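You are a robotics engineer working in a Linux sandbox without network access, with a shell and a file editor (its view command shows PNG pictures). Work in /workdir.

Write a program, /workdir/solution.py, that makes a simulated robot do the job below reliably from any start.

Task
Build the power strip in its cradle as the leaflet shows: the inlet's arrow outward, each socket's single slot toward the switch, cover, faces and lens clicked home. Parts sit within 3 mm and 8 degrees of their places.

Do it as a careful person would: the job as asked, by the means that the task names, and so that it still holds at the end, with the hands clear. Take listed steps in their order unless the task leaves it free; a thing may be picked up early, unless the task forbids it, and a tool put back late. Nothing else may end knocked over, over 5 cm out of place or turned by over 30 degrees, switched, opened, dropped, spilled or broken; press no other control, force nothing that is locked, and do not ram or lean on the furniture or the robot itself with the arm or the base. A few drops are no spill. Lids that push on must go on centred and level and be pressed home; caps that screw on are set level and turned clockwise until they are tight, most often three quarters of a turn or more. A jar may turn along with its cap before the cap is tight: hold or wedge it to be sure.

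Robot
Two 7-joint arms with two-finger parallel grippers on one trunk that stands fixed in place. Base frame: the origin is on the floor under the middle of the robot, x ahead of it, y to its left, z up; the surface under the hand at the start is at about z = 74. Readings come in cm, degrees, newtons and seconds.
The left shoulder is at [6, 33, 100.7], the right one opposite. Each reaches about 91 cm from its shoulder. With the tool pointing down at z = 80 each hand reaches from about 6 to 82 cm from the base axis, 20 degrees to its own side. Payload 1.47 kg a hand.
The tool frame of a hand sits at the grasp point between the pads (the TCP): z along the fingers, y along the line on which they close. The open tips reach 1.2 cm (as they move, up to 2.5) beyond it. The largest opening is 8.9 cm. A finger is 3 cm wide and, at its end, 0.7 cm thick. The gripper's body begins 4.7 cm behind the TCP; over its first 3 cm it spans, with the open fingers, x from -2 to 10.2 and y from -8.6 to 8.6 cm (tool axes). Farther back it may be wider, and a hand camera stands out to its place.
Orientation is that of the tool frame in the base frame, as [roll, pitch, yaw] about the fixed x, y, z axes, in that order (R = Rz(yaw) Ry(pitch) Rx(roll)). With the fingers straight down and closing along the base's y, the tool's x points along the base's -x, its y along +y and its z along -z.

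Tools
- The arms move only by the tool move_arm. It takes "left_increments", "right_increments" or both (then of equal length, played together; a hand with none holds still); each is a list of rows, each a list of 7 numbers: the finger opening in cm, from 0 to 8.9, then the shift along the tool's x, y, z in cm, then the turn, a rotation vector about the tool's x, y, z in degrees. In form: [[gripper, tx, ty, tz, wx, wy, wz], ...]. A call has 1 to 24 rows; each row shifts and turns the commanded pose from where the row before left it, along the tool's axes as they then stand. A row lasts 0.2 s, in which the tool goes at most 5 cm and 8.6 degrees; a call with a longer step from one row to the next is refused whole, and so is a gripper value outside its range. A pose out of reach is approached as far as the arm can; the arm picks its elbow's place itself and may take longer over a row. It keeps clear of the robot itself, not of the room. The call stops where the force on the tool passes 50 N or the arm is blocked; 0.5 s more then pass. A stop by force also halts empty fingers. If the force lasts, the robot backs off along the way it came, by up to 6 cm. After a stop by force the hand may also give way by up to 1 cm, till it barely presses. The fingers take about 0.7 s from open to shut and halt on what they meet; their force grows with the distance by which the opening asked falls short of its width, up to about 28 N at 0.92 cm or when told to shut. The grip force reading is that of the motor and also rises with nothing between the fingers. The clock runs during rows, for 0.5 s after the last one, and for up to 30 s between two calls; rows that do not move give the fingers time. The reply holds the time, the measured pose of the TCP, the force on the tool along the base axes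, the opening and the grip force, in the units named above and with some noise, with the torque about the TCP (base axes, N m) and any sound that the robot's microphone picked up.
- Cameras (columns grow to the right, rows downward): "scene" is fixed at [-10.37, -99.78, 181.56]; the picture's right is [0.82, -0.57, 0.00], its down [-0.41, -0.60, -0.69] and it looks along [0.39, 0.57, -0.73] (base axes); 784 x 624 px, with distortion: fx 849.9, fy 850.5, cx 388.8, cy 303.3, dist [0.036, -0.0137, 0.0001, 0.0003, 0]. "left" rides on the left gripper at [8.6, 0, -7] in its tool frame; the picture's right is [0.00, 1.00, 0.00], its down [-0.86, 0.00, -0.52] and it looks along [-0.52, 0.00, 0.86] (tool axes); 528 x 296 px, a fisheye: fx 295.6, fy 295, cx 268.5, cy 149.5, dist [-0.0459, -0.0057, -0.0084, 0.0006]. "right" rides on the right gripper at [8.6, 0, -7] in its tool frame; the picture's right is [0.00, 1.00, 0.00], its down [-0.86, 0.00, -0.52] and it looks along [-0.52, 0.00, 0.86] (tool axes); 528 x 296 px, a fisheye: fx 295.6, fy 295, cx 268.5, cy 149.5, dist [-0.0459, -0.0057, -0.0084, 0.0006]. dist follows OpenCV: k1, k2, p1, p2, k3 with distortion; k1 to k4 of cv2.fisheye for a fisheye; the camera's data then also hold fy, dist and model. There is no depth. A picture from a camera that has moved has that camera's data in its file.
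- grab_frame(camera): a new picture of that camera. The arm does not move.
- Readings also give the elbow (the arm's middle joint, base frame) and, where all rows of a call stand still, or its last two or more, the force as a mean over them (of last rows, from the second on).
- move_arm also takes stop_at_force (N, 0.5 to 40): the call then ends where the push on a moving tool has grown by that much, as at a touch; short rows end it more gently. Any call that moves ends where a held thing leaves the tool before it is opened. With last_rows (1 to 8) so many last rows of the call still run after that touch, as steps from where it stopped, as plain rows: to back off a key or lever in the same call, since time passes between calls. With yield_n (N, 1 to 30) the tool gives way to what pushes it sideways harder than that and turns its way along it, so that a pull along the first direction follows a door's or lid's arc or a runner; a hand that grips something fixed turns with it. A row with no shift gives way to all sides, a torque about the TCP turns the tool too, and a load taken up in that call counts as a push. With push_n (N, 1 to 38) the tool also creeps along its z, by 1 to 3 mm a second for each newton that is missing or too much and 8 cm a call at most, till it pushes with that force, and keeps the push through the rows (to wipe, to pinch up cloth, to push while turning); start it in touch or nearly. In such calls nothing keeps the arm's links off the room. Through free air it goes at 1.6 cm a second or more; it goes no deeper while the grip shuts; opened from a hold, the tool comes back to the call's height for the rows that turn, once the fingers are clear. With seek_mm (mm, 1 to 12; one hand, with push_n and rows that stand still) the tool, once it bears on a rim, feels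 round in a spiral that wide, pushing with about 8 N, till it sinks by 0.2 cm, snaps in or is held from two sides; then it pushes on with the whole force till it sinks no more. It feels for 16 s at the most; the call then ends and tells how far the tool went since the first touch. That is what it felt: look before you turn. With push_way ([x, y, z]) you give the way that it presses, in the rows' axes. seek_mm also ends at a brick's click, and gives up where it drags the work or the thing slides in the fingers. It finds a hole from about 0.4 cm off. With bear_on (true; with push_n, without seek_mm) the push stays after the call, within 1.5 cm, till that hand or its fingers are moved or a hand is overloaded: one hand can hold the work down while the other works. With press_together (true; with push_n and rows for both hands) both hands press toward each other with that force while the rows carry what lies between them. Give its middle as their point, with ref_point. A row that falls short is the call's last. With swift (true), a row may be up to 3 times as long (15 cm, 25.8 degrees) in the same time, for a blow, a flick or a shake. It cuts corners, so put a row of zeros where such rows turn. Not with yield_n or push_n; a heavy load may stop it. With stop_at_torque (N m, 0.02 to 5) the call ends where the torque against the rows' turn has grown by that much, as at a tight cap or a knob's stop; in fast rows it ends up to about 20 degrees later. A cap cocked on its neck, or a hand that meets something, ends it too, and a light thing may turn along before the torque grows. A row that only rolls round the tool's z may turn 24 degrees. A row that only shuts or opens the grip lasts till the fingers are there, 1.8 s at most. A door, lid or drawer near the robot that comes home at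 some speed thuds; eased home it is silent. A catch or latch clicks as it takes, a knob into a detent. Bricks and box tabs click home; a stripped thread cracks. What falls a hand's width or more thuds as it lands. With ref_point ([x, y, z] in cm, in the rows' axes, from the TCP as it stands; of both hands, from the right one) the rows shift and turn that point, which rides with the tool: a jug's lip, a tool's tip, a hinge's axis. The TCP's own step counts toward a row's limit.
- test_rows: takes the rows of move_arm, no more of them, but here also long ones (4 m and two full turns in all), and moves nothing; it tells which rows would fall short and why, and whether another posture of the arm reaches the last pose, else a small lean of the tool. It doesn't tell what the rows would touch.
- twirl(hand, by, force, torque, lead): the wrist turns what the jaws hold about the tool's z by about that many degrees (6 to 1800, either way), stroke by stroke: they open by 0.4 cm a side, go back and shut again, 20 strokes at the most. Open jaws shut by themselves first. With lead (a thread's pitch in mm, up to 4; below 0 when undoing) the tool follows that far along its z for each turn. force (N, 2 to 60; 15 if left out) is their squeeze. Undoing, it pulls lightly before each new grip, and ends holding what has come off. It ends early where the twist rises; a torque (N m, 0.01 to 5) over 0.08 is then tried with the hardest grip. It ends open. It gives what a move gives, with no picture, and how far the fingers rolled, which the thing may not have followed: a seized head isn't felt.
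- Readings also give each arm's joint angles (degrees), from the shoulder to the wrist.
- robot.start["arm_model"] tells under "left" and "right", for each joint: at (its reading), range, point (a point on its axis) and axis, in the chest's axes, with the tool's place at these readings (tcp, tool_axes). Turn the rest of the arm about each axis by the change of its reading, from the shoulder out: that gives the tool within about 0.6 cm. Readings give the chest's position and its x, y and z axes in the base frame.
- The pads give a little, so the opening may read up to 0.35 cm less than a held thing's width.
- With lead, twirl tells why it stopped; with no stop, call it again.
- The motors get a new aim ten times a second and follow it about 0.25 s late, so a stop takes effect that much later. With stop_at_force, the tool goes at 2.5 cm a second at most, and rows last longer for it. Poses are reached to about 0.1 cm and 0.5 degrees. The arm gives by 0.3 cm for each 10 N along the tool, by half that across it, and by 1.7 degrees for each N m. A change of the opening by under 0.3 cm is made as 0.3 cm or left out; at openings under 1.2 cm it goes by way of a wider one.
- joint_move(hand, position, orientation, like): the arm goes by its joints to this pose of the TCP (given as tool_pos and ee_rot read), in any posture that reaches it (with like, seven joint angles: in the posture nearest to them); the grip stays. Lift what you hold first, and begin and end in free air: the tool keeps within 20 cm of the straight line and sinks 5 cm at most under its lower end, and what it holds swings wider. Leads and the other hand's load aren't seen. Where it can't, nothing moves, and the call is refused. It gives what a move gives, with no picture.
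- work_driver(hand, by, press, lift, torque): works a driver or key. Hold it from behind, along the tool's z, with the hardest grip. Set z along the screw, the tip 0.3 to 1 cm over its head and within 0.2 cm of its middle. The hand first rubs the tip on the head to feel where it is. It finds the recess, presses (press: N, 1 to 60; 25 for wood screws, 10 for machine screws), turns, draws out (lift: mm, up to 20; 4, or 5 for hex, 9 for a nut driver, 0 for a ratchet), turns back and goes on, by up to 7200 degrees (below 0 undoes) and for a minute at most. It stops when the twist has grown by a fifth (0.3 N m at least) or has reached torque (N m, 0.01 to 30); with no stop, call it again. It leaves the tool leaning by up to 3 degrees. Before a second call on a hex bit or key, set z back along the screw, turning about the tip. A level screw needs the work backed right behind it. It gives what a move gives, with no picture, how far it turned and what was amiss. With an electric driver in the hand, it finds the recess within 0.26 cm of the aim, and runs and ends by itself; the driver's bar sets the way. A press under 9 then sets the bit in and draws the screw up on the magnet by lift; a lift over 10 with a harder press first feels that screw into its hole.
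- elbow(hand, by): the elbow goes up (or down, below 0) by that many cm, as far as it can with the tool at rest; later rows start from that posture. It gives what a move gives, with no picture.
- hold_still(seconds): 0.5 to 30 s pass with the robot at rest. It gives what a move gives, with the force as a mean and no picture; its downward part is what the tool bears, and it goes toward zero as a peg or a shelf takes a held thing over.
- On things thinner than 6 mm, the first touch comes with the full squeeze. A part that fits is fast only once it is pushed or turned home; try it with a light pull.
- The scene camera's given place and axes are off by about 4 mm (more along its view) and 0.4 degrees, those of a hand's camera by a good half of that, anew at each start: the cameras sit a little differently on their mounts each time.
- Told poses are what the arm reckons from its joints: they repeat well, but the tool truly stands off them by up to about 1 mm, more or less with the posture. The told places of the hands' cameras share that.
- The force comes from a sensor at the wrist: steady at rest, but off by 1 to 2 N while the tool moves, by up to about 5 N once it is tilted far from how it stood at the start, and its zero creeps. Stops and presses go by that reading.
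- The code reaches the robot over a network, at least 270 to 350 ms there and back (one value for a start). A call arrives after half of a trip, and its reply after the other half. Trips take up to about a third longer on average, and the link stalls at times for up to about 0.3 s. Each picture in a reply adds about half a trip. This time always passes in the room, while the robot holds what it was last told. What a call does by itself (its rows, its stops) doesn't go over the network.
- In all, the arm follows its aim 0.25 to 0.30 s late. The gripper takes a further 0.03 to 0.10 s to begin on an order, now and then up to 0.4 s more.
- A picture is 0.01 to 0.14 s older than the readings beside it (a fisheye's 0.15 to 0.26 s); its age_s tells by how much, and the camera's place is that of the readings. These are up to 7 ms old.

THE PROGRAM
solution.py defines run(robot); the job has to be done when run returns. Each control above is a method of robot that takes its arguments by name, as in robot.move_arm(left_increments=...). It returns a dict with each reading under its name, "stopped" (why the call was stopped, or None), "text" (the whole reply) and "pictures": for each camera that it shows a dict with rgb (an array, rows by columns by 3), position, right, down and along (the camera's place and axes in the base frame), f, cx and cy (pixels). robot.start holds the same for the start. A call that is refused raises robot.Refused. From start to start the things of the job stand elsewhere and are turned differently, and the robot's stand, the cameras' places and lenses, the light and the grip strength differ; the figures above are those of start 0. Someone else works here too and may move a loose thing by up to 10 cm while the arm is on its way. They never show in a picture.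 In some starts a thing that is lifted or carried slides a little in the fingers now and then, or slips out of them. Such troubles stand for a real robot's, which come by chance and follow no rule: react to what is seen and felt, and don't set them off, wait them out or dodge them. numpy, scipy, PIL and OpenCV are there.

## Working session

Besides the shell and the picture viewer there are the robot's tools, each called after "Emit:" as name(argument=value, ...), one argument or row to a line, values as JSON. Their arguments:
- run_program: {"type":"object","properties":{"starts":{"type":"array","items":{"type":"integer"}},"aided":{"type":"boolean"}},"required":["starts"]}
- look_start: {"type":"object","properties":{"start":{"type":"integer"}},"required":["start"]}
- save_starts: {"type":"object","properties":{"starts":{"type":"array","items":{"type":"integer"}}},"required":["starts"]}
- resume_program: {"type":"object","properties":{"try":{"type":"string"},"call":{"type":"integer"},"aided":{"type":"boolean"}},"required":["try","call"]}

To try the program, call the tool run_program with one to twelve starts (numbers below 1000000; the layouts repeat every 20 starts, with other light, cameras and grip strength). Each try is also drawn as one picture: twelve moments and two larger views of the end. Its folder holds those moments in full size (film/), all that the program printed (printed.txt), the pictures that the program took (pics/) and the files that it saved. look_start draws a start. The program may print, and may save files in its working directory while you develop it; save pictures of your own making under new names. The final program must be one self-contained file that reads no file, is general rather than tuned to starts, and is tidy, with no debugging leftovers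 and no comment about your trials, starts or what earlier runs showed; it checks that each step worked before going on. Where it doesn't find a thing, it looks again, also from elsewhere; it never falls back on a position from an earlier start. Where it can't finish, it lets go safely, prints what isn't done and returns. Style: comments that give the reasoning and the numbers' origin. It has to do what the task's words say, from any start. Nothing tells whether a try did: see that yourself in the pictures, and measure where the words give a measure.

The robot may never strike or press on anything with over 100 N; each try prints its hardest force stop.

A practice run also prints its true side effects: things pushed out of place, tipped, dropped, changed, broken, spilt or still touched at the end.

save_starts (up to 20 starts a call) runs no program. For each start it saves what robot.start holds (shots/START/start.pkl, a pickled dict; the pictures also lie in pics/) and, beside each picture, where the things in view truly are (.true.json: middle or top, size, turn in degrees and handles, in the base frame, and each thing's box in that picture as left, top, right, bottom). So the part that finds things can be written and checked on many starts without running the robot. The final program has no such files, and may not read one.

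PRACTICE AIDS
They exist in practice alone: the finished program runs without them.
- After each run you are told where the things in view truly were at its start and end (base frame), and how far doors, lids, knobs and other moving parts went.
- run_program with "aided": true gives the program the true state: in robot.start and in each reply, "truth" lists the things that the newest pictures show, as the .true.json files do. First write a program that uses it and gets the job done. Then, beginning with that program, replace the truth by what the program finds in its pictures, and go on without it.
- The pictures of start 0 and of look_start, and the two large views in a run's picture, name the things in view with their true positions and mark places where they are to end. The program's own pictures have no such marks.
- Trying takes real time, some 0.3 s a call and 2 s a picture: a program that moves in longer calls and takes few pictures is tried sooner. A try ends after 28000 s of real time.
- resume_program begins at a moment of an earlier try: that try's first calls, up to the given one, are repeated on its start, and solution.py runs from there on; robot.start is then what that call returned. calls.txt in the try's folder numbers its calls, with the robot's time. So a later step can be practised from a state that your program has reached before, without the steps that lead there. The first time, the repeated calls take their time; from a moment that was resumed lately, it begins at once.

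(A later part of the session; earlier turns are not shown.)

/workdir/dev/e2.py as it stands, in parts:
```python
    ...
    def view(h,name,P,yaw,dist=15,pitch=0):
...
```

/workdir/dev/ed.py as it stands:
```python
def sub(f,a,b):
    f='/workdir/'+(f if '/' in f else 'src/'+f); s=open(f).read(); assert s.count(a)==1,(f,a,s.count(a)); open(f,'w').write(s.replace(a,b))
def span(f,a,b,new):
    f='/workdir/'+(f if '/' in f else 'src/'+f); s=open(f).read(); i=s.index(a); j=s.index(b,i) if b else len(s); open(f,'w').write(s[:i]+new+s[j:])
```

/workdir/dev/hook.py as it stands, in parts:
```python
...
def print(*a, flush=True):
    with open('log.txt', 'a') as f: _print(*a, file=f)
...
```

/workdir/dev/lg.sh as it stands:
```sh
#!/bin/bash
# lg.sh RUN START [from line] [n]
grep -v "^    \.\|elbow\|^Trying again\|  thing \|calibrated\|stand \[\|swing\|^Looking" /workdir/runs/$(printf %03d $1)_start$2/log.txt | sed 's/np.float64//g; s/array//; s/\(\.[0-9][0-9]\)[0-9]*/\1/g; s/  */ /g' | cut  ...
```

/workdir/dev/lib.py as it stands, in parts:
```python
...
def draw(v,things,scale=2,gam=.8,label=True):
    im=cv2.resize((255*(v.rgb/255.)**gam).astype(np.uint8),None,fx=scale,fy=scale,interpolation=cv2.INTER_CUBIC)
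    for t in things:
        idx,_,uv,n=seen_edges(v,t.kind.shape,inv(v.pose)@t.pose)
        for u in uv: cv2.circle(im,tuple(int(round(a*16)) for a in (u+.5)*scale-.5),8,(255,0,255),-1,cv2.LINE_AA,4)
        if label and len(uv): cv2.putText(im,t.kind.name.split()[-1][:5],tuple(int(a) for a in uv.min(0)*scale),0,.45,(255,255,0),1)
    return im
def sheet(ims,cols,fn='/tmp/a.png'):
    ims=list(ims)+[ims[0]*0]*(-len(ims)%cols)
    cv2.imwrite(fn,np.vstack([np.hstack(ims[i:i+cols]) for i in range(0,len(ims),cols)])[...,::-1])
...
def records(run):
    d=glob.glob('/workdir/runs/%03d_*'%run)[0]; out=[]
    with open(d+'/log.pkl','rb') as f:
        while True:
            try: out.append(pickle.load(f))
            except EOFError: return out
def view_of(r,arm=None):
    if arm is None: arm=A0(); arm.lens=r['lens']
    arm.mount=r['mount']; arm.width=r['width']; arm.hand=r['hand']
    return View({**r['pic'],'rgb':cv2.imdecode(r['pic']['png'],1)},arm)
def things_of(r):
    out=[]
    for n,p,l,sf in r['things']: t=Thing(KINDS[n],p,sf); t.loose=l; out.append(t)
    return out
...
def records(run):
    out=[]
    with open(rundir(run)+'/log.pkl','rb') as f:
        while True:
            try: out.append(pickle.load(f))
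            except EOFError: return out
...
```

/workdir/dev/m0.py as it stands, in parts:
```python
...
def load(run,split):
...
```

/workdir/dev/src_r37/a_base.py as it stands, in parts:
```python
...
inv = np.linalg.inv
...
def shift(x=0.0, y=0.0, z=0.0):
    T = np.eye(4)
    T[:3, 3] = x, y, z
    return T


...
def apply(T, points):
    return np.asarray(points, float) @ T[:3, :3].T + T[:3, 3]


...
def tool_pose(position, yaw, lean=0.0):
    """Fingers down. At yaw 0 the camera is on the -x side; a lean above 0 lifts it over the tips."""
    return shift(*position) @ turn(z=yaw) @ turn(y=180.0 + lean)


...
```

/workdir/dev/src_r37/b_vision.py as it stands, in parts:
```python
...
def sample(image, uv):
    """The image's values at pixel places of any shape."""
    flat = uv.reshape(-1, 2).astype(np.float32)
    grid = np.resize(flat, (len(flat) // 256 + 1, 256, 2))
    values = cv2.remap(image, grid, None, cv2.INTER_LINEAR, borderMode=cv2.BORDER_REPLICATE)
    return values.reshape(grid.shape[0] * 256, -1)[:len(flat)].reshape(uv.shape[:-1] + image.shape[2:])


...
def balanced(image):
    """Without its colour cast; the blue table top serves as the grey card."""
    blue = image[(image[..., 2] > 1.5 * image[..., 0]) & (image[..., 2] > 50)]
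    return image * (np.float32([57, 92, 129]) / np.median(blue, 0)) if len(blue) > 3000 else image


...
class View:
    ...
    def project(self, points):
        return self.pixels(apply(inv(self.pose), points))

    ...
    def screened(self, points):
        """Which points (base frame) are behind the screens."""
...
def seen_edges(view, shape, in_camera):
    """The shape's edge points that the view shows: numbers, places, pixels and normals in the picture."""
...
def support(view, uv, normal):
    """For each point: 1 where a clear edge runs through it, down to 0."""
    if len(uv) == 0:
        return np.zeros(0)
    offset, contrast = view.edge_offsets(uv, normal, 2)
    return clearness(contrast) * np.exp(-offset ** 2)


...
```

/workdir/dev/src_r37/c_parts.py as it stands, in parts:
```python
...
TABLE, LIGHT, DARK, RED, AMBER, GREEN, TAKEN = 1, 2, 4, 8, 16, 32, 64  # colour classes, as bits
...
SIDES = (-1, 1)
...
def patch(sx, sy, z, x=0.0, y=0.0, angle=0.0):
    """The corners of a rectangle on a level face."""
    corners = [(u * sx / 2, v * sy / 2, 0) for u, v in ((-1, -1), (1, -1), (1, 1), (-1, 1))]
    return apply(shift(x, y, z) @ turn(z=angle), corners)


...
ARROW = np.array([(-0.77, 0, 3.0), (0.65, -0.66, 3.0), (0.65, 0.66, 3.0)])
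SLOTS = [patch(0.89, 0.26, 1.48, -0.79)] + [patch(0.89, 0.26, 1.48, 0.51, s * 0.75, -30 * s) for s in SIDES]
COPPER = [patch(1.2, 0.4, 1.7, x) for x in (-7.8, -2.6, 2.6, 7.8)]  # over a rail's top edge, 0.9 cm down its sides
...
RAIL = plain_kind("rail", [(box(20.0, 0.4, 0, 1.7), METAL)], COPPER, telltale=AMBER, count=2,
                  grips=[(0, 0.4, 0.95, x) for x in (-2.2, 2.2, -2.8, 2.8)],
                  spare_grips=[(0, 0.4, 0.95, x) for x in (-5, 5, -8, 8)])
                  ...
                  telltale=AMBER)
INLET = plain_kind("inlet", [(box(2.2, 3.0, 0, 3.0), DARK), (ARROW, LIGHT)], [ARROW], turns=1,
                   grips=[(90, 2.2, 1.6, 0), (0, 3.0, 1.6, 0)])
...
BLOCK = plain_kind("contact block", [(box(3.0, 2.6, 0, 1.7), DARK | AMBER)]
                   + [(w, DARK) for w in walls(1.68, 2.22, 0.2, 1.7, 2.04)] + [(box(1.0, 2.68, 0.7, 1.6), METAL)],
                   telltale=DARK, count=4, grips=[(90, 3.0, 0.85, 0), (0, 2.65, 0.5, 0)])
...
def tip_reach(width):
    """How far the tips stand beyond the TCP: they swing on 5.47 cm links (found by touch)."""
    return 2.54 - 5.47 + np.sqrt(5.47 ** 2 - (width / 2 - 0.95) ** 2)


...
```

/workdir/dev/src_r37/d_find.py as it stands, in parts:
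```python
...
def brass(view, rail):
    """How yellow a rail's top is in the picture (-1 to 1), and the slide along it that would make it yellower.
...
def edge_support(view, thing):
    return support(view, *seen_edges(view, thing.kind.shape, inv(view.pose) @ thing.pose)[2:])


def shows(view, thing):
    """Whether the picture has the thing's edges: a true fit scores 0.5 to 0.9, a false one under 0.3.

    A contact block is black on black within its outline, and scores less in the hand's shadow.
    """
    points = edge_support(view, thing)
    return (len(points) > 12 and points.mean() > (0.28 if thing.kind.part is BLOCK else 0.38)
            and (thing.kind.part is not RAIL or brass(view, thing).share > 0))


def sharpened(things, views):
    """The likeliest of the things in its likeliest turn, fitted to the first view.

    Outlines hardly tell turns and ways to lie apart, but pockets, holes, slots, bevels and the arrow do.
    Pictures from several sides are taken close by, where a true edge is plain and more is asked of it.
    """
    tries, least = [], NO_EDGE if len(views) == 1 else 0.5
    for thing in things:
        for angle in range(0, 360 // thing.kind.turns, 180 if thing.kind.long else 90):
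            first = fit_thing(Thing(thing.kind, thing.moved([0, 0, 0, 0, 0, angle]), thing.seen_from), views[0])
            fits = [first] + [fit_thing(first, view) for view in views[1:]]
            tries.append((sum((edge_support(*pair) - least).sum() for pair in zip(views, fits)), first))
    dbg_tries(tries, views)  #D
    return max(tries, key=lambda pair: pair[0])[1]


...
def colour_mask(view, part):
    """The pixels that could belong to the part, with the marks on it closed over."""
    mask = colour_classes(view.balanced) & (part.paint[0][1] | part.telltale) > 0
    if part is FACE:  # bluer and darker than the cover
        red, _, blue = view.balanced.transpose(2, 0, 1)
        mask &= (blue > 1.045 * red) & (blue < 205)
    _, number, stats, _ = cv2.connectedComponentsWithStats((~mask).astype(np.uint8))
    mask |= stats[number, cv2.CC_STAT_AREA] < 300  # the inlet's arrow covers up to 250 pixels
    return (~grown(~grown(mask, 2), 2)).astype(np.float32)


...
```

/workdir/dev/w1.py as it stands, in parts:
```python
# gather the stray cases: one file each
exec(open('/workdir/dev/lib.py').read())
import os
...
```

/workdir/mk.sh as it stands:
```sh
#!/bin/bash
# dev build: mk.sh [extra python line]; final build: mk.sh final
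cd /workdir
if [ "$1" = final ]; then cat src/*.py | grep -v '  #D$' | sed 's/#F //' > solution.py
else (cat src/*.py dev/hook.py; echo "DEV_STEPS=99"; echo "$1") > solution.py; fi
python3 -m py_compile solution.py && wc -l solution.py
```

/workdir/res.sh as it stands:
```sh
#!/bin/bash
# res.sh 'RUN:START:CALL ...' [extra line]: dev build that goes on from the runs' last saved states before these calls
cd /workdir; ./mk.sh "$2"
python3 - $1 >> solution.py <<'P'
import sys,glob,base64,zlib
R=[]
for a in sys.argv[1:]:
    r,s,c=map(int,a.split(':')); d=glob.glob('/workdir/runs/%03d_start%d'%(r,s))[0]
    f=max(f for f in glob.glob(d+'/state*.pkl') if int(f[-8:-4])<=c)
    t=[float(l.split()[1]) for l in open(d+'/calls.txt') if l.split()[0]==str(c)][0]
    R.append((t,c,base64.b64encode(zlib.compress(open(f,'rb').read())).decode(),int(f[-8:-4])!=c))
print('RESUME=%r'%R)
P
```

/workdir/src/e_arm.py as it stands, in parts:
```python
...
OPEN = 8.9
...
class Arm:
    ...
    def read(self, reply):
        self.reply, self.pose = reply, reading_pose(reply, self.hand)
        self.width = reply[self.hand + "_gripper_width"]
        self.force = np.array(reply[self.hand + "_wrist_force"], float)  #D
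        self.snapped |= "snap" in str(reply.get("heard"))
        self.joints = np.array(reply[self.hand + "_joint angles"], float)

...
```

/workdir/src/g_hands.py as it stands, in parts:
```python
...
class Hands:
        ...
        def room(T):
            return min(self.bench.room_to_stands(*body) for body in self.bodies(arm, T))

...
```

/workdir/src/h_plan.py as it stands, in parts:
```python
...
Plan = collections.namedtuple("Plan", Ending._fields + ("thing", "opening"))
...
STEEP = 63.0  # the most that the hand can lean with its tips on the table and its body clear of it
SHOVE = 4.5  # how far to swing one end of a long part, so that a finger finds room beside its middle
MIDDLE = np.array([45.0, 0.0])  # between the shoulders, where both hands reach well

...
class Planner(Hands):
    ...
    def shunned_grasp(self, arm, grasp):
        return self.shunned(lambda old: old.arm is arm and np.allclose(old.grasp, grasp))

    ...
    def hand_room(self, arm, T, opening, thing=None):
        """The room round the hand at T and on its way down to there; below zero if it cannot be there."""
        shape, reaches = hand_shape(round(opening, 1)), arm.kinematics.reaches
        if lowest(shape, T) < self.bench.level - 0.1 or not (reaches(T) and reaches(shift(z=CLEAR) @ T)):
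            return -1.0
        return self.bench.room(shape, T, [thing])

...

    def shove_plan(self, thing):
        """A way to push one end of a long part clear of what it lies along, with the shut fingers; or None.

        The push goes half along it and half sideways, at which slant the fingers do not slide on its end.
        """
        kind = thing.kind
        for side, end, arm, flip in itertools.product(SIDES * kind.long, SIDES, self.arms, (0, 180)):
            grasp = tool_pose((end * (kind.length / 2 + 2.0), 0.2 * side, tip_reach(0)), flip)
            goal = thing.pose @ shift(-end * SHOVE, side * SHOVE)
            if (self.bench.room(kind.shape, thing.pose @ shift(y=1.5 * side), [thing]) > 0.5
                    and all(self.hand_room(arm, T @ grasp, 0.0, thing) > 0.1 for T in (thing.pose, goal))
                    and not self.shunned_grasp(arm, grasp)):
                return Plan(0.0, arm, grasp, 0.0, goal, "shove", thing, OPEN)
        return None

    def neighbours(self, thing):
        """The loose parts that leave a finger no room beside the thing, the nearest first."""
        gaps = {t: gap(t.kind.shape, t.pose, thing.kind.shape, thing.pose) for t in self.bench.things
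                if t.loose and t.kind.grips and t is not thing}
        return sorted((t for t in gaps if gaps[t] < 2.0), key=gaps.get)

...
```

```bash
cd /workdir; dev/lg.sh 40 0 1 50; grep -n "PLAN.*shove" runs/040_start0/log.txt | head -1 | cut -d: -f1 | while read n; do sed -n $((n+3)),$((n+9))p runs/040_start0/log.txt; done | sed 's/  */ /g' | cut -c1-170
```

```text
[217] STATE step 2 time 537.0
[233] stray (([ 51.33, -23.63, 74.18]), (97.68), (647.59), [(0.75)])
[233] PLAN toppled rail shove right [ 51.33 -23.63 74.19] yaw -90.04 lean -0.0 0.0 8.9 [ 46.82 -28.13 73.99]
[235] close toppled rail [ 51.3 -23.65 74.19] -90.23 0.76
[261] stray (([ 51.2 , -24.56, 74.21]), (82.33), (722.41), [(0.75)])
[261] PLAN socket face set down right [ 55.09 -37.93 74.73] yaw -179.28 lean -0.0 4.2 6.0 [40. 0. 73.99]
[266] close socket face [ 55.06 -37.94 74.73] 0.76 0.92
[268] bottom [-0.01 -0.01 0. ] 0.12 0.74
[269] held 4.2 [ 0.02 0.01 0.03 -0.2 -0.1 -0.18]
[272] set down socket face -0.04 [-0.2 -0.7 0.9]
[275] PLAN toppled rail shove right [ 51.2 -24.56 74.19] yaw 91.31 lean -0.0 0.0 8.9 [ 46.6 -20.16 73.99]
[278] close toppled rail [ 51.21 -24.6 74.19] 91.33 0.84
[299] stray (([ 50.92, -23.19, 74.2 ]), (86.93), (866.22), [(0.78)])
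[299] PLAN toppled rail shove right [ 50.92 -23.19 74.19] yaw 89.4 lean -0.0 0.0 8.9 [ 46.47 -18.64 73.99]
[302] close toppled rail [ 50.96 -23.21 74.19] 89.34 0.88
[327] stray (([ 50.71, -21.75, 74.19]), (87.55), (877.37), [(0.78)])
[327] PLAN toppled rail shove right [ 50.71 -21.75 74.19] yaw -92.49 lean -0.0 0.0 8.9 [ 46.41 -17.06 73.99]
[330] close toppled rail [ 50.67 -21.79 74.19] 87.62 0.84
[356] stray (([ 50.53, -20.43, 74.18]), (86.49), (858.84), [(0.78)])
[356] PLAN toppled rail hand over right [ 50.53 -20.43 74.19] yaw 85.68 lean -0.0 1.7 2.6 [44. -9.36 89.99]
[360] close toppled rail [ 50.58 -20.46 74.19] 85.52 0.84
[363] bottom [-0.04 -0.04 -0. ] -0.07 0.68
[365] held 1.72 [ 0.03 0.02 -0.1 0.1 -0.3 0.15]
 .236 r 1 [ 51.18 -11.57 87.37] off [-0.04 0. -0.01 0.2 0.2 0.24] F [ 0.1 0. -0.1] w 0.0 J [ 35. 118. -57.] 
 .237 r 24 {'stop_at_force': 6.0} [ 51.11 -11.61 80.31] off [-0.04 0.04 -0.09 0.2 0.2 -0.07] F [ 0. -0.2 -0.3] w 0.0 J [ 31. 121. -52.] 
 .238 r 15 {'stop_at_force': 6.0} [ 51.15 -11.64 76.42] off [-0. 0.01 0.47 0.1 0.1 -0.07] F [-0.5 -0.3 1. ] w 0.0 J [ 28. 121. -50.] stopped in row 15 (right hand): F 
 .239 r 17 {'stop_at_force': 12.0} [ 46.6 -16.08 76.52] off [-0.07 0.05 -0.02 0.2 0.1 -0.07] F [ 0. 0. -0.4] w 0.0 J [ 30. 135. -54.] 
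 .240 r 2 [ 46.58 -16.07 80.58] off [-0.02 0.01 0.06 0.2 -0. -0.07] F [0.4 0.3 0. ] w 0.0 J [ 34. 134. -59.] 
 .241 r 1 [ 46.63 -16.03 82.23] off [ 0.05 0.04 -0.04 0.2 -0. -0.07] F [0. 0. 0.2] w 8.88 J [ 35. 134. -61.] 
 .242 r 16 [ 47.68 -23.86 101.42] off [-0.01 -0.15 -0.09 0.34 -0.1 0.11] F [-0.5 0.1 0.3] w 8.88 J [ 39. 148. -8.] 
```

```bash
cd /workdir && cat > /tmp/e4.py <<'P'
exec(open('/workdir/dev/ed.py').read())
span('h_plan.py','    def shove_plan(','    def neighbours(','''    def shove_plan(self, thing):
        """A way to push one end of a long part clear of what it lies along, with the shut fingers; or None."""
        kind, plans = thing.kind, []
        for side, end, arm, flip in itertools.product(SIDES * kind.long, SIDES, self.arms, (0, 180)):
            grasp = tool_pose((end * (kind.length / 2 + 2.0), 0.1 * side, tip_reach(0)), flip)
            goal = thing.pose @ shift(-6.5 * end, 2.0 * side)  # at more of a slant the fingers slide off its end
            aside, ahead = (self.bench.room(kind.shape, T, [thing]) for T in (goal @ shift(6.5 * end), goal))
            if aside > 0.8 and all(self.hand_room(arm, T @ grasp, 0.0, thing) > 0.1 for T in (thing.pose, goal)):
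                plans.append(Plan(self.shunned_grasp(arm, grasp) - ahead, arm, grasp, 0.0, goal, "shove", thing, OPEN))
        return min(plans, key=lambda p: p.cost, default=None)

''')
sub('h_plan.py','SHOVE = 4.5  # how far to swing one end of a long part, so that a finger finds room beside its middle\n','')
P
python3 /tmp/e4.py; DRAW=1 OMP_NUM_THREADS=1 python3 dev/w3.py 37_16_305
```

```text
37:16:305 inlet (71.0, 90) | None err [ 1.2  0.  -0.5] yaw 178 tilt 93 sc 136 own 0.22 | next 122 err [ 1.2  0.2 -0.5] yaw 180 tilt 92 28s
```

View /tmp/a.png

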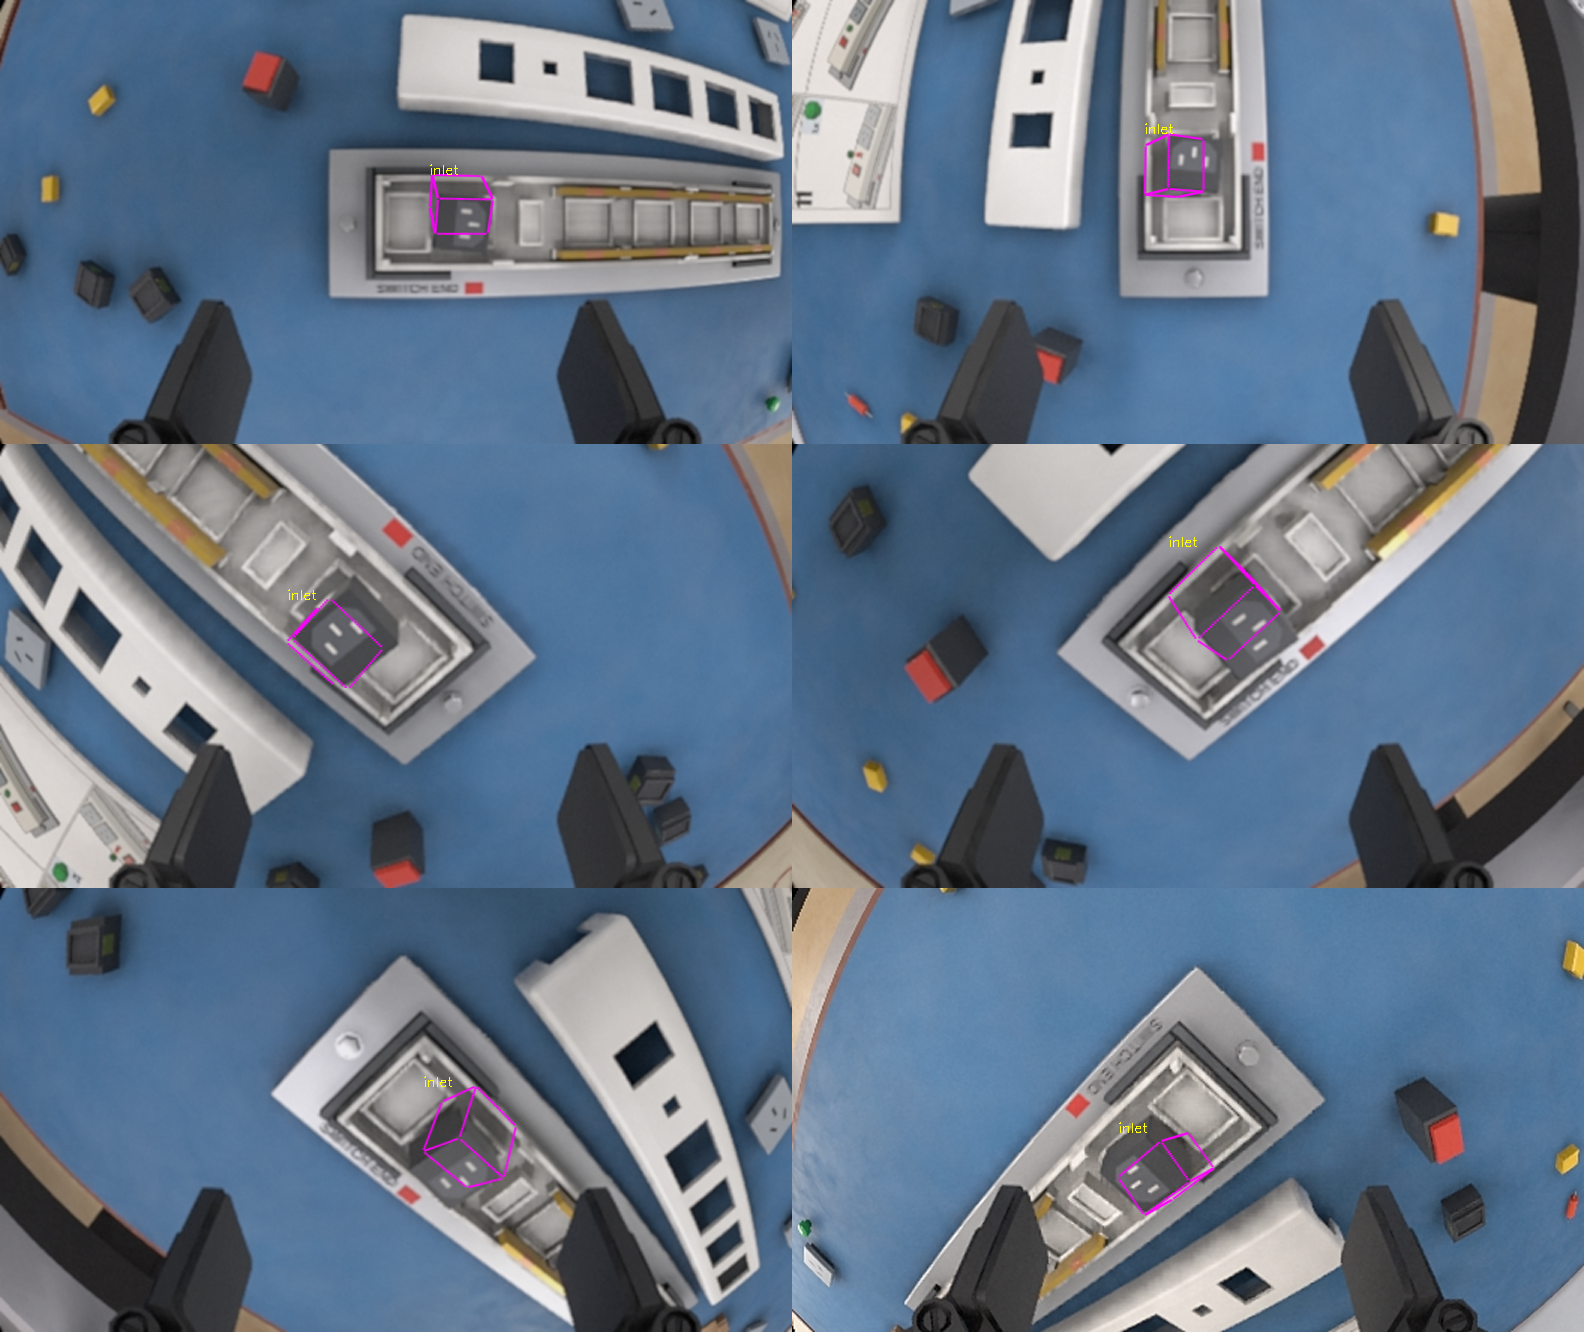

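```bash
cd /workdir && cat > /tmp/e5.py <<'P'
exec(open('/workdir/dev/ed.py').read())
sub('c_parts.py','''SLOTS = [''','''PINS = [patch(0.62, 0.22, -1.1, z, y)[:, ::-1] for y, z in ((-0.67, 1.58), (0, 2.04), (0.67, 1.58))]
SLOTS = [''')
sub('c_parts.py','(ARROW, LIGHT)], [ARROW], turns=1','(ARROW, LIGHT)], [ARROW] + PINS, turns=1')
P
python3 /tmp/e5.py; cat dev/w1.py; python3 - <<'P'
exec(open('/workdir/dev/lib.py').read())
c=pickle.load(open('/workdir/dev/cases/37_16_305_inlet.pkl','rb'))[0]
V=[view_of(r) for r in c['views']]; ims=[]
for v in V:
    u=v.project(np.array(c['truth'][0])).astype(int); sl=np.s_[max(0,u[1]-60):max(0,u[1]-60)+120,u[0]-60:u[0]+60]
    ims.append([v.balanced[sl].clip(0,255), np.repeat(colour_mask(v,INLET)[sl][...,None],3,2)*255, np.repeat((v.balanced.max(2)<105)[sl][...,None],3,2)*255.])
sheet([cv2.resize(i[k].astype(np.uint8),None,fx=2,fy=2) for k in range(3) for i in ims],6)
P
```

```text
# gather the stray cases: one file each
exec(open('/workdir/dev/lib.py').read())
import os
os.makedirs('/workdir/dev/cases',exist_ok=True)
TRUE={v.name:k for k,v in NAMES.items()}
for run in map(int,sys.argv[1:]):
  for d in sorted(glob.glob('/workdir/runs/%03d_start*/log.pkl'%run)):
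    s=int(d.split('start')[1].split('/')[0]); R=records((run,s)); last=[]
    for call,g in itertools.groupby([r for r in R if r['tag']=='stray'],lambda r:r['call']):
        V=list(g); part=V[0]['kind']; things=V[0]['things']
        tr=[(np.array(u['centre']),u['yaw'],u['tilt']) for r in R if call-14<r['call']<=call for u in r['truth'] or [] if u['name']==TRUE.get(part) or part=='lens' and 'lens' in u['name']][::-1]
        known=[apply(p,KINDS[n].middle) for n,p,_,_ in things if KINDS[n].part.name==part]
        tr=[t for t in tr if all(norm(t[0]-k)>.6 for k in known)]
        if tr and norm((tr[0][0]-V[0]['where'])[:2])>22: tr=[]
        key=(part,tr and tuple(tr[0][0].round()))
        if last.count(key)>=2: continue
        last.append(key)
        c=dict(id='%d:%d:%d'%(run,s,call),part=part,views=V,things=things,truth=tr and tr[0],centre=V[0]['where'])
        pickle.dump([c],open('/workdir/dev/cases/%s_%s.pkl'%(c['id'].replace(':','_'),part.split()[-1]),'wb'))
```

View /tmp/a.png

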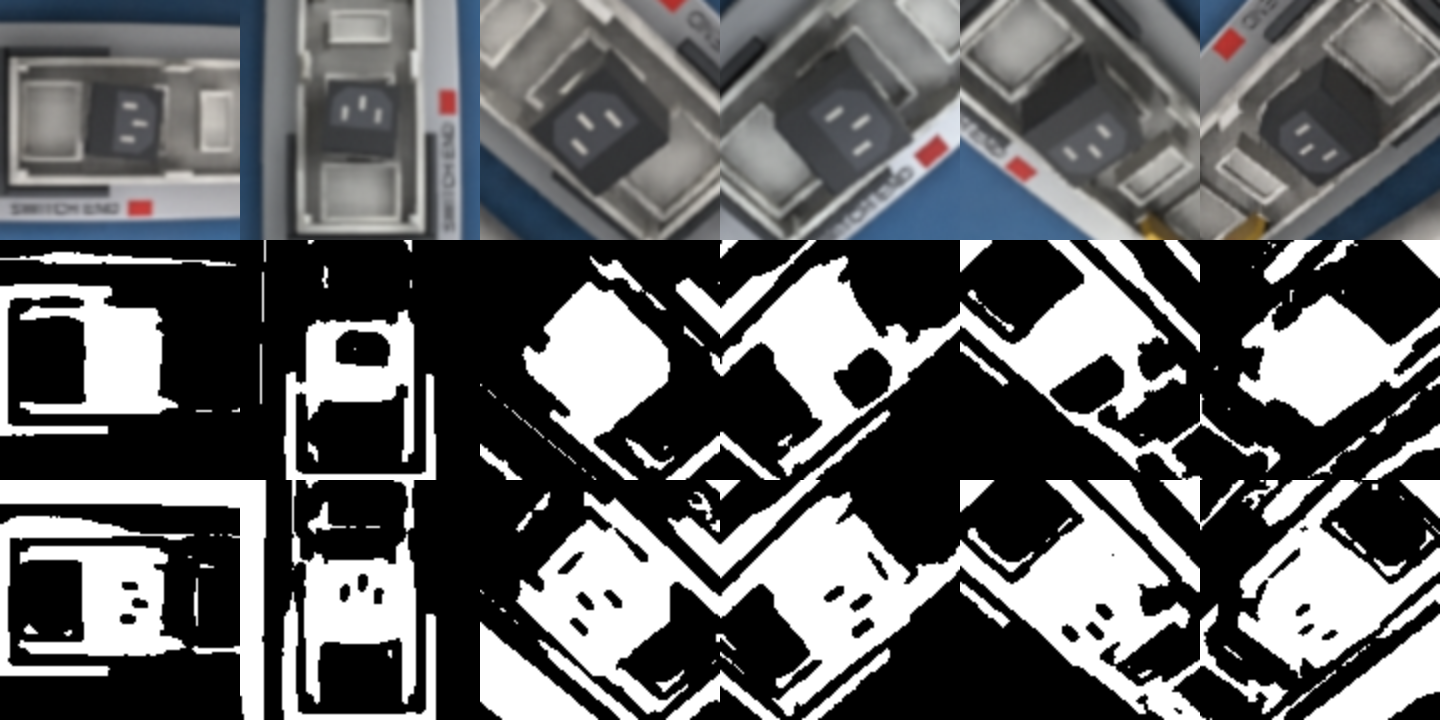

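```bash
cd /workdir && cat > /tmp/e6.py <<'P'
exec(open('/workdir/dev/ed.py').read())
sub('d_find.py',"""< 300  # the inlet's arrow covers up to 250 pixels""","""< (850 if part is INLET else 300)  # pixels; its grey socket covers 750""")
P
python3 /tmp/e6.py; OMP_NUM_THREADS=1 python3 dev/w3.py inlet; for r in $(seq 20 35); do echo -n "$r: $(ls runs/0${r}_*/log.pkl 2>/dev/null | wc -l) "; cat runs/0${r}_*/log.txt 2>/dev/null | grep -c "\] stray"; done; df -h /workdir | tail -1
```

```text
37:16:305 inlet (71.0, 90) | inlet err [ 0.  -0.  -0.1] yaw -81 tilt 89 sc 400 own 0.59 | next 300 err [ 0.  -0.1 -0.1] yaw -100 tilt 92 37s
37:16:396 inlet (71.0, 90) | inlet err [ 0.  -0.  -0.1] yaw -123 tilt 89 sc 360 own 0.53 | next 234 err [ 0.  -0.  -0.1] yaw -109 tilt 93 39s
20: 0 0
21: 0 0
22: 0 0
23: 0 0
24: 1 49
25: 0 126
26: 0 5
27: 0 0
28: 0 0
29: 0 24
30: 1 0
31: 0 0
32: 10 1
33: 1 3
34: 1 5
35: 1 3
/dev/vda        252G  7.8G   74G  10% /
```

```bash
cd /workdir && ./res.sh '37:5:110 37:0:217 37:7:243 37:19:574' 'DEV_STEPS=99; DEV_CALLS=200; Job.done=property(lambda s:(lambda n: 99 if n in (1,3,15) else n)(len(STEPS)-len(s.todo)))'
```

```text
2550 solution.py
```

Emit:
resume_program(
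  try="037_start19",
  call=574,
  aided=true,
)

```text
start 19: the program ran to its end; ended at 1933 s after 200 calls; force stops 0; side effects: none; picture: runs/041_start19/film.png
truly, at the start (base frame, cm): lower shell middle [37.2, -20.2, 74.9], turned 100.0 degrees; contact rail middle [55.7, -53.4, 75.2], turned -6.0 degrees; contact rail middle [55.3, -57.1, 75.2], turned -6.0 degrees; mains inlet middle [43.3, 9.2, 75.5], turned 154.0 degrees; rocker switch middle [42.7, 22.0, 76.2], turned 127.0 degrees; sleeved resistor middle [67.5, 6.8, 74.5], turned 148.0 degrees; contact block middle [84.0, 17.0, 75.0], turned -178.0 degrees; safety shutter middle [40.1, -0.7, 74.6], turned 135.0 degrees; contact block middle [39.9, 37.4, 75.0], turned -27.0 degrees; safety shutter middle [72.8, -5.5, 74.6], turned 3.0 degrees; contact block middle [71.5, 1.5, 75.0], turned 175.0 degrees; safety shutter middle [54.9, 27.6, 74.6], turned 129.0 degrees; contact block middle [63.2, 18.2, 75.0], turned -96.0 degrees; safety shutter middle [73.5, 15.2, 74.6], turned -140.0 degrees; strip cover middle [62.8, -12.9, 75.5], turned -91.0 degrees; socket face middle [56.5, -36.6, 74.7], turned 1.0 degrees
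truly, at the end (base frame, cm): lower shell middle [51.8, -13.5, 75.7], turned -90.0 degrees; contact rail middle [49.9, -18.5, 75.9], turned -90.0 degrees; contact rail middle [53.8, -18.5, 75.9], turned 90.0 degrees; mains inlet middle [51.9, 0.8, 76.6], turned -90.0 degrees; rocker switch middle [51.9, -3.3, 77.3], turned 90.0 degrees; sleeved resistor middle [51.8, -6.7, 76.4], turned 79.0 degrees; contact block middle [51.8, -16.0, 76.1], turned -90.0 degrees; safety shutter middle [51.9, -26.5, 77.5], turned -90.0 degrees; contact block middle [51.8, -26.5, 76.1], turned -90.0 degrees; safety shutter middle [51.8, -10.9, 77.5], turned -89.0 degrees; contact block middle [51.8, -10.9, 76.1], turned -90.0 degrees; safety shutter middle [51.8, -21.2, 77.5], turned 90.0 degrees; contact block middle [51.8, -21.2, 76.1], turned -90.0 degrees; safety shutter middle [51.9, -16.0, 77.5], turned -90.0 degrees; strip cover middle [40.1, -12.1, 75.5], turned -90.0 degrees; socket face middle [56.5, -36.6, 74.7], turned 1.0 degrees
LOST 14 shell []
```

Emit:
resume_program(
  try="037_start7",
  call=243,
  aided=true,
)

```text
start 7: the program ran to its end; ended at 1078 s after 145 calls; force stops 0; side effects: none; picture: runs/042_start7/film.png
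truly, at the start (base frame, cm): lower shell middle [30.6, -9.9, 74.9], turned -89.0 degrees; contact rail middle [44.2, -43.2, 75.2], turned 1.0 degrees; contact rail middle [44.3, -47.0, 75.2], turned 1.0 degrees; mains inlet middle [28.9, 9.8, 75.5], turned 64.0 degrees; rocker switch middle [26.4, 39.5, 76.2], turned -175.0 degrees; sleeved resistor middle [55.9, 25.4, 74.5], turned 159.0 degrees; contact block middle [40.3, 43.0, 75.0], turned 160.0 degrees; safety shutter middle [38.7, 35.9, 74.6], turned -118.0 degrees; contact block middle [56.1, 38.7, 75.0], turned -140.0 degrees; safety shutter middle [69.9, 24.2, 74.6], turned -28.0 degrees; contact block middle [50.1, 22.5, 75.0], turned -78.0 degrees; safety shutter middle [52.9, 10.5, 74.6], turned 163.0 degrees; contact block middle [62.3, 13.5, 75.0], turned -169.0 degrees; safety shutter middle [53.3, 17.6, 74.6], turned 125.0 degrees; strip cover middle [50.8, -11.0, 75.5], turned 94.0 degrees; socket face middle [35.4, -55.2, 74.7], turned -8.0 degrees
truly, at the end (base frame, cm): lower shell middle [41.8, -3.4, 75.7], turned -90.0 degrees; contact rail middle [43.8, -8.4, 75.9], turned 90.0 degrees; contact rail middle [40.0, -8.5, 75.9], turned -90.0 degrees; mains inlet middle [28.9, 9.8, 75.5], turned 64.0 degrees; rocker switch middle [26.4, 39.5, 76.2], turned -175.0 degrees; sleeved resistor middle [55.9, 25.4, 74.5], turned 159.0 degrees; contact block middle [40.3, 43.0, 75.0], turned 160.0 degrees; safety shutter middle [38.7, 35.9, 74.6], turned -118.0 degrees; contact block middle [56.1, 38.7, 75.0], turned -140.0 degrees; safety shutter middle [69.9, 24.2, 74.6], turned -28.0 degrees; contact block middle [50.1, 22.5, 75.0], turned -78.0 degrees; safety shutter middle [52.9, 10.5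, 74.6], turned 163.0 degrees; contact block middle [62.3, 13.5, 75.0], turned -169.0 degrees; safety shutter middle [53.3, 17.6, 74.6], turned 125.0 degrees; strip cover middle [50.8, -11.0, 75.5], turned 94.0 degrees; socket face middle [35.4, -55.2, 74.7], turned -8.0 degrees
real 803 cpu 97 steps 99 []
```

```bash
cd /workdir; dev/lg.sh 41 19 1 200 | grep -v "strip\|load\|bottom\|held" | head -60; dev/lg.sh 42 7 1 60 | grep "PLAN\|TROUB\|stray\|STATE"
```

```text
[574] STATE step 14 time 1417.4
[576] after inlet [-0.05 -0.05 0.23 -2.61 -0.92 1.08] 0.34 0.36
[579] after inlet [ 0.06 -0.26 0.28 -5.6 -3.31 -0.35] 0.56 0.43
[579] after switch [ 0.05 -0.01 0. 0.6 -0.61 -0.32] 0.06 0.56
[581] after resistor [-0.06 -0.01 -0.05 0.5 0.45 0.91] 0.09 0.88
[581] after shutter [ 0.02 -0.03 0.15 -1.54 -0.58 0.59] 0.19 0.79
[581] after contact block [ 0.03 0.03 0.02 -1.12 -1.34 -0.08] 0.1 0.58
[583] after contact block [ 0.04 0.1 0.06 1.63 -1.1 0.42] 0.17 0.56
[583] after shutter [0.02 0.04 0.1 2.57 1.14 0.25] 0.16 0.76
[583] after rail [ 0.02 0.02 0.01 -0.17 0.05 0.03] 0.03 0.78
[583] after rail [-0.01 -0.02 0.03 -0.57 0.03 0.1 ] 0.05 0.78
[583] after contact block [ 0.03 0.02 0.03 -0.76 -1.05 0.02] 0.09 0.47
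[583] after shutter [0. 0.02 0.15 0.05 1.23 0.48] 0.17 0.81
[585] after contact block [-0.04 -0.1 -0.09 -4.5 1.64 -0.61] 0.27 0.57
[585] after shutter [ 0.03 -0.02 0.12 -1.72 0.12 0.14] 0.16 0.77
[585] PLAN cover insert right [ 62.83 -12.91 75.61] yaw -91.21 lean -0.0 5.6 7.4 [ 51.84 -13.44 75.91]
[587] close cover [ 62.77 -12.82 75.61] -91.33 0.94
[595] touch cover [-0.03 0.15 0.66] [ 0.08 -0.02 0.08] [-0.9 -0.3 0.2]
[596] pressed cover [0.03 0.02 0.64] [-0.02 -0.02 -0.02] [-1.7 -0.8 1.2]
[599] touch cover [-0.01 0.15 0.73] [ 0.68 -0.03 0.11] [-2.4 0.7 1.2]
[600] pressed cover [0.11 0.07 0.67] [0.29 0.17 0.01] [-1.8 0. 1.1]
[603] touch cover [0.07 0.06 0.66] [0.1 0.06 0.01] [-1.2 -1. 0.6]
[604] pressed cover [0.04 0. 0.65] [0.1 0.16 0.01] [-1.4 -1.3 1.2]
[607] touch cover [-0.02 0.09 0.7 ] [0.58 0.04 0.09] [-1. -0.5 0.2]
[608] pressed cover [0.08 0.08 0.65] [-0.02 0.24 -0.01] [-1.7 -0.6 0.9]
[611] touch cover [0.04 0.13 0.66] [ 0.28 0.34 -0.12] [-1.6 0.8 0.1]
[612] pressed cover [-0.01 0.02 0.64] [ 0.18 0.24 -0.12] [-2.1 -0.2 0.7]
[615] touch cover [0.02 0.15 0.66] [ 0.19 0.12 -0.04] [-0.9 -0.2 -0.1]
[616] pressed cover [0.04 0. 0.64] [ 0.09 0.22 -0.14] [-1.9 -0.7 1.5]
[619] touch cover [-0.04 0.22 0.74] [ 0.89 -0.3 -0.07] [-0.5 1.9 0.3]
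[620] pressed cover [0.01 0.08 0.68] [ 0.39 -0. -0.06] [-1.4 0.1 1.1]
[623] touch cover [ 0.03 -0.02 0.65] [ 0.06 -0.02 -0.17] [-1.3 -0.9 0.2]
[624] pressed cover [0.05 0.02 0.63] [-0.14 0.48 -0.28] [-1.4 -0.6 0.8]
[627] touch cover [-0. 0.22 0.7 ] [0.34 0.07 0.02] [-2. 1.3 0.3]
[628] pressed cover [ 0.05 -0.01 0.68] [ 0.34 0.27 -0.08] [-1.9 -0.6 0.8]
[631] touch cover [0.02 0.1 0.69] [ 0.95 -0.35 0.1 ] [-0.5 1.7 0.1]
[632] pressed cover [0.04 0.05 0.68] [0.65 0.05 0. ] [-1.1 -0.2 1.2]
[635] touch cover [-0. 0.08 0.66] [-0.12 0.23 -0.12] [-1.3 -1. 0.2]
[636] pressed cover [0. 0.01 0.65] [-0.02 0.23 -0.12] [-1.5 -1. 0.8]
[639] touch cover [0.07 0.07 0.66] [ 0.07 0.21 -0.14] [-1.2 -0.9 0.4]
[640] pressed cover [0.04 0.01 0.65] [-0.03 0.21 -0.14] [-1.7 -1. 0.8]
[641] TROUBLE the cover does not go into its place 
[645] set down cover -0.01 [-1.4 -1.4 1.1]
[671] stray (([ 39.98, -12.19, 75.6 ]), (0.22), (1700.62), [(0.81)])
[673] after inlet [-0.66 -0.17 0.19 -4.46 -1.34 0.65] 0.79 0.39
[677] after inlet [ 0.09 -0.25 0.04 -2.11 5.48 0.58] 0.47 0.28
[680] after inlet [ 0.28 -0.11 -0.02 -2.46 -9.68 1.4 ] 0.4 0.44
[680] after switch [ 0.05 -0.01 0.01 -0. -0.65 0.05] 0.05 0.82
[682] after resistor [-0.09 -0. -0. 1.21 0.34 0.39] 0.1 0.83
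[682] after shutter [ 0.02 -0.01 0.2 -1.29 -0.59 0.36] 0.23 0.79
[682] after contact block [-0.04 0.05 0.04 -0.36 0.99 -0.33] 0.1 0.64
[684] after contact block [ 0.02 0.01 0.08 -1.1 -0.71 0.59] 0.13 0.54
[684] after shutter [ 0.04 0.04 0.12 2.11 0.33 -0.27] 0.17 0.81
[684] after rail [ 0.02 0.02 0.03 -0.14 -0.01 0.05] 0.05 0.78
[684] after rail [ 0.01 -0.02 0.02 -0.39 0.14 0.04] 0.05 0.78
[684] after contact block [ 0.01 0.02 0.09 -0.77 -0.03 -0.11] 0.12 0.52
[684] after shutter [-0.01 0.03 0.15 0.1 1.25 0.43] 0.17 0.82
[686] after contact block [-0.02 0.08 0. 0.8 0.58 -0.14] 0.09 0.58
[686] after shutter [ 0.04 -0.02 0.11 -2.25 0.27 0.04] 0.16 0.76
[686] PLAN cover insert right [ 39.98 -12.19 75.61] yaw -90.2 lean -0.0 5.6 7.4 [ 51.84 -13.44 75.91]
[243] STATE step 2 time 612.2
[269] stray (([36.04, -8.37, 74.16]), (88.10), (630.47), [(0.66)])
[269] PLAN toppled rail shove right [36.04 -8.37 74.23] yaw -89.55 lean -0.0 0.0 8.9 [ 34.09 -14.89 74.03]
[296] stray (([ 35.82, -14.52, 74.13]), (87.08), (799.76), [(0.76)])
[296] PLAN toppled rail shove right [ 35.82 -14.52 74.23] yaw 93.34 lean -0.0 0.0 8.9 [33.45 -8.15 74.03]
[327] stray (([35.23, -8.72, 74.17]), (87.95), (758.99), [(0.72)])
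[327] PLAN toppled rail shove right [35.23 -8.72 74.23] yaw 90.32 lean -0.0 0.0 8.9 [ 33.27 -15.23 74.03]
[355] stray (([ 34.98, -14.7 , 74.19]), (92.61), (709.57), [(0.71)])
[355] PLAN toppled rail hand over left [ 34.98 -14.7 74.23] yaw -86.65 lean -0.0 1.7 3.5 [32. -2.64 90.03]
[387] STATE step 99 time 1071.3
```

```bash
cd /workdir && python3 - <<'P'
exec(open('/workdir/dev/lib.py').read())
ims=[]
for run in [(41,19)]+[(37,s) for s in (1,2,3,4,6,10,13,19)]:
  try: R=records(run)
  except Exception as e: print(run,e); continue
  for r in R:
    if r['tag']=='after' and r['things'][0][0]=='inlet':
        v=view_of(r); t=things_of(r)[0]
        idx,_,uv,n=seen_edges(v,t.kind.shape,inv(v.pose)@t.pose); s=support(v,uv,n); pr=(t.kind.shape.side1[idx]==t.kind.shape.side2[idx]).all(1)
        a=sample(v.balanced,v.project(apply(t.pose,[ARROW.mean(0),(-.6,.9,3),(-.6,-.9,3)]))).mean(1)
        print(run,r['call'],s.mean().round(2),s[pr].mean().round(2),a.round())
        if run[0]==41: ims.append(draw(v,[t],1))
sheet(ims,3)
P
```

```text
(41, 19) 576 0.36 0.01 [77. 69. 81.]
(41, 19) 579 0.43 0.0 [45. 47. 52.]
(41, 19) 673 0.39 0.07 [67. 51. 49.]
(41, 19) 677 0.28 0.0 [49. 48. 56.]
(41, 19) 680 0.44 0.0 [50. 49. 51.]
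(41, 19) 774 0.38 0.0 [67. 61. 72.]
(37, 1) 249 0.71 0.8 [214.  52.  50.]
(37, 2) 321 0.79 0.95 [211.  49.  50.]
(37, 3) 239 0.69 0.76 [221.  50.  51.]
(37, 4) 260 0.71 0.51 [220.  51.  51.]
(37, 6) 266 0.8 0.89 [236.  85.  89.]
(37, 10) 335 0.76 0.91 [213.  48.  50.]
(37, 13) 351 0.75 0.9 [218.  51.  54.]
(37, 19) 282 0.78 0.94 [200.  50.  49.]
```

View /tmp/a.png

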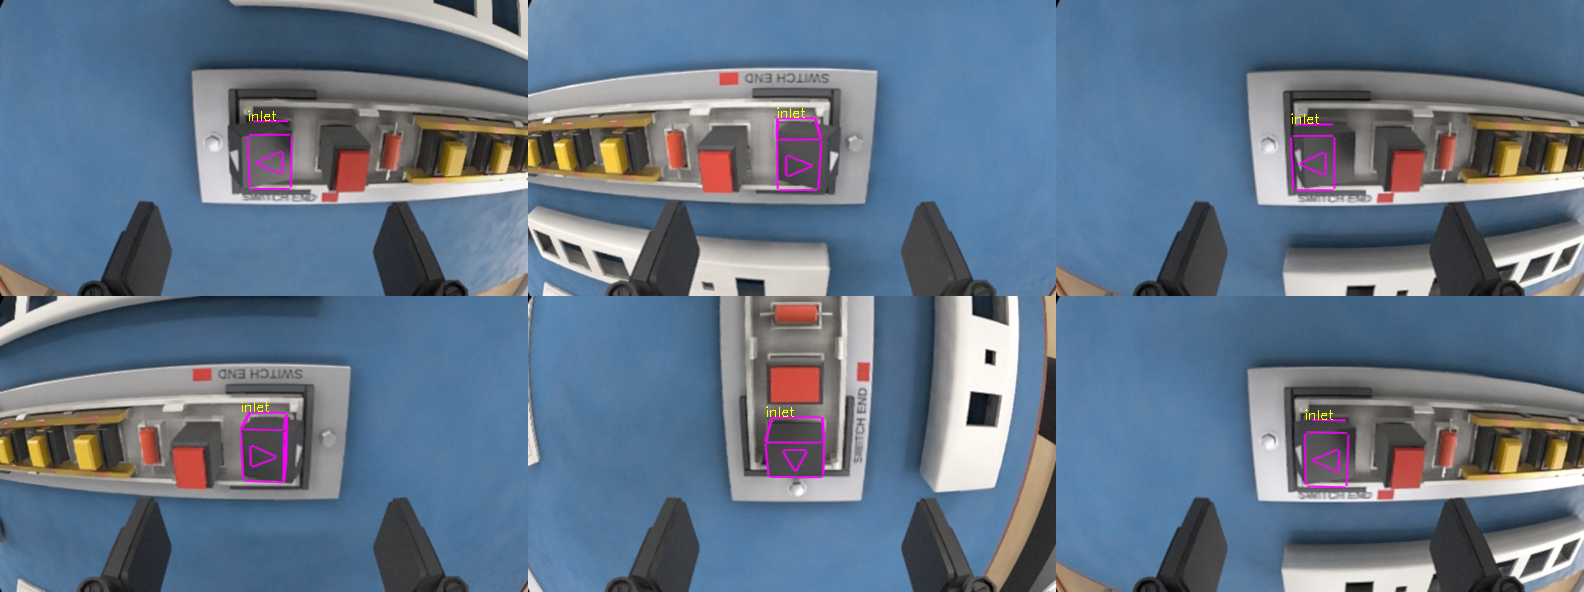

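```bash
cd /workdir && cat > /tmp/e7.py <<'P'
exec(open('/workdir/dev/ed.py').read())
span('d_find.py','def shows(view, thing):','def sharpened(','''def shows(view, thing):
    """Whether the picture has the thing's edges: a true fit scores 0.5 to 0.9, a false one under 0.3.

    A contact block is black on black within its outline, and scores less in the hand's shadow.
    """
    if thing.kind.part is RAIL and brass(view, thing).share <= 0:
        return False
    if thing.kind is INLET:  # much the same box however it lies, but for its arrow (200 grey levels on 50 to 90)
        arrow = apply(thing.pose, ARROW.mean(0, keepdims=True))
        if sample(view.balanced, view.project(arrow)).mean() < 110 and not view.screened(arrow).any():
            return False
    points = edge_support(view, thing)
    return len(points) > 12 and points.mean() > (0.28 if thing.kind.part is BLOCK else 0.38)


''')
P
python3 /tmp/e7.py; python3 - <<'P'
exec(open('/workdir/dev/lib.py').read())
for d in sorted(glob.glob('/workdir/runs/03[2-7]_start*/log.pkl')):
  run=(int(d.split('/')[-2][:3]),int(d.split('start')[1].split('/')[0])); o=[]
  try: R=records(run)
  except Exception as e: continue
  for r in R:
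    if r['tag'] in('after','close','bottom') and r['things'][0][0]=='inlet':
        v=view_of(r); t=things_of(r)[0]
        o.append('%s %.0f %.2f'%(r['tag'],sample(v.balanced,v.project(apply(t.pose,[ARROW.mean(0)]))).mean(),edge_support(v,t).mean()))
  if o: print(run,o)
P
./res.sh '37:19:574' 'DEV_STEPS=99; DEV_CALLS=170; Job.done=property(lambda s:(lambda n: 99 if n in (1,3,15) else n)(len(STEPS)-len(s.todo)))'
```

```text
(32, 10) ['close 195 0.84', 'bottom 157 0.72', 'close 135 0.71', 'bottom 91 0.64', 'close 194 0.86', 'bottom 183 0.77', 'after 212 0.80']
(32, 11) ['close 198 0.86', 'bottom 170 0.73', 'after 216 0.71']
(32, 2) ['close 222 0.88', 'bottom 224 0.84', 'after 215 0.76']
(32, 3) ['close 197 0.74', 'bottom 165 0.60']
(32, 4) ['close 204 0.78', 'bottom 172 0.74', 'after 218 0.74']
(32, 8) ['close 241 0.71', 'bottom 139 0.72', 'after 217 0.74']
(36, 10) ['close 90 0.20', 'close 201 0.86', 'bottom 171 0.68', 'after 221 0.74']
(36, 11) ['close 198 0.79', 'bottom 169 0.76', 'after 215 0.71']
(36, 12) ['close 210 0.84', 'bottom 179 0.64', 'after 220 0.72']
(36, 13) ['close 209 0.86', 'bottom 191 0.78', 'after 221 0.79']
(36, 14) ['close 213 0.77', 'bottom 166 0.68', 'after 223 0.74']
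(36, 15) ['close 222 0.86', 'bottom 197 0.69', 'after 224 0.80']
(36, 17) ['close 213 0.88', 'bottom 199 0.79', 'after 207 0.65']
(36, 18) ['close 213 0.74', 'bottom 174 0.69', 'after 208 0.68']
(36, 8) ['close 242 0.66', 'bottom 149 0.66', 'after 217 0.78']
(36, 9) ['close 200 0.90', 'bottom 157 0.81', 'after 222 0.68']
(37, 1) ['close 213 0.75', 'bottom 181 0.71', 'after 214 0.71']
(37, 10) ['close 199 0.81', 'bottom 162 0.69', 'after 213 0.76']
(37, 13) ['close 219 0.85', 'bottom 186 0.84', 'after 218 0.75']
(37, 16) ['close 222 0.83', 'bottom 190 0.72']
(37, 19) ['close 197 0.86', 'bottom 205 0.77', 'after 200 0.78']
(37, 2) ['close 218 0.90', 'bottom 215 0.80', 'after 211 0.79']
(37, 3) ['close 199 0.82', 'bottom 172 0.76', 'after 221 0.69']
(37, 4) ['close 209 0.75', 'bottom 174 0.74', 'after 220 0.71']
(37, 6) ['close 201 0.67', 'bottom 152 0.62', 'close 201 0.65', 'bottom 152 0.60', 'after 236 0.80']
2555 solution.py
```

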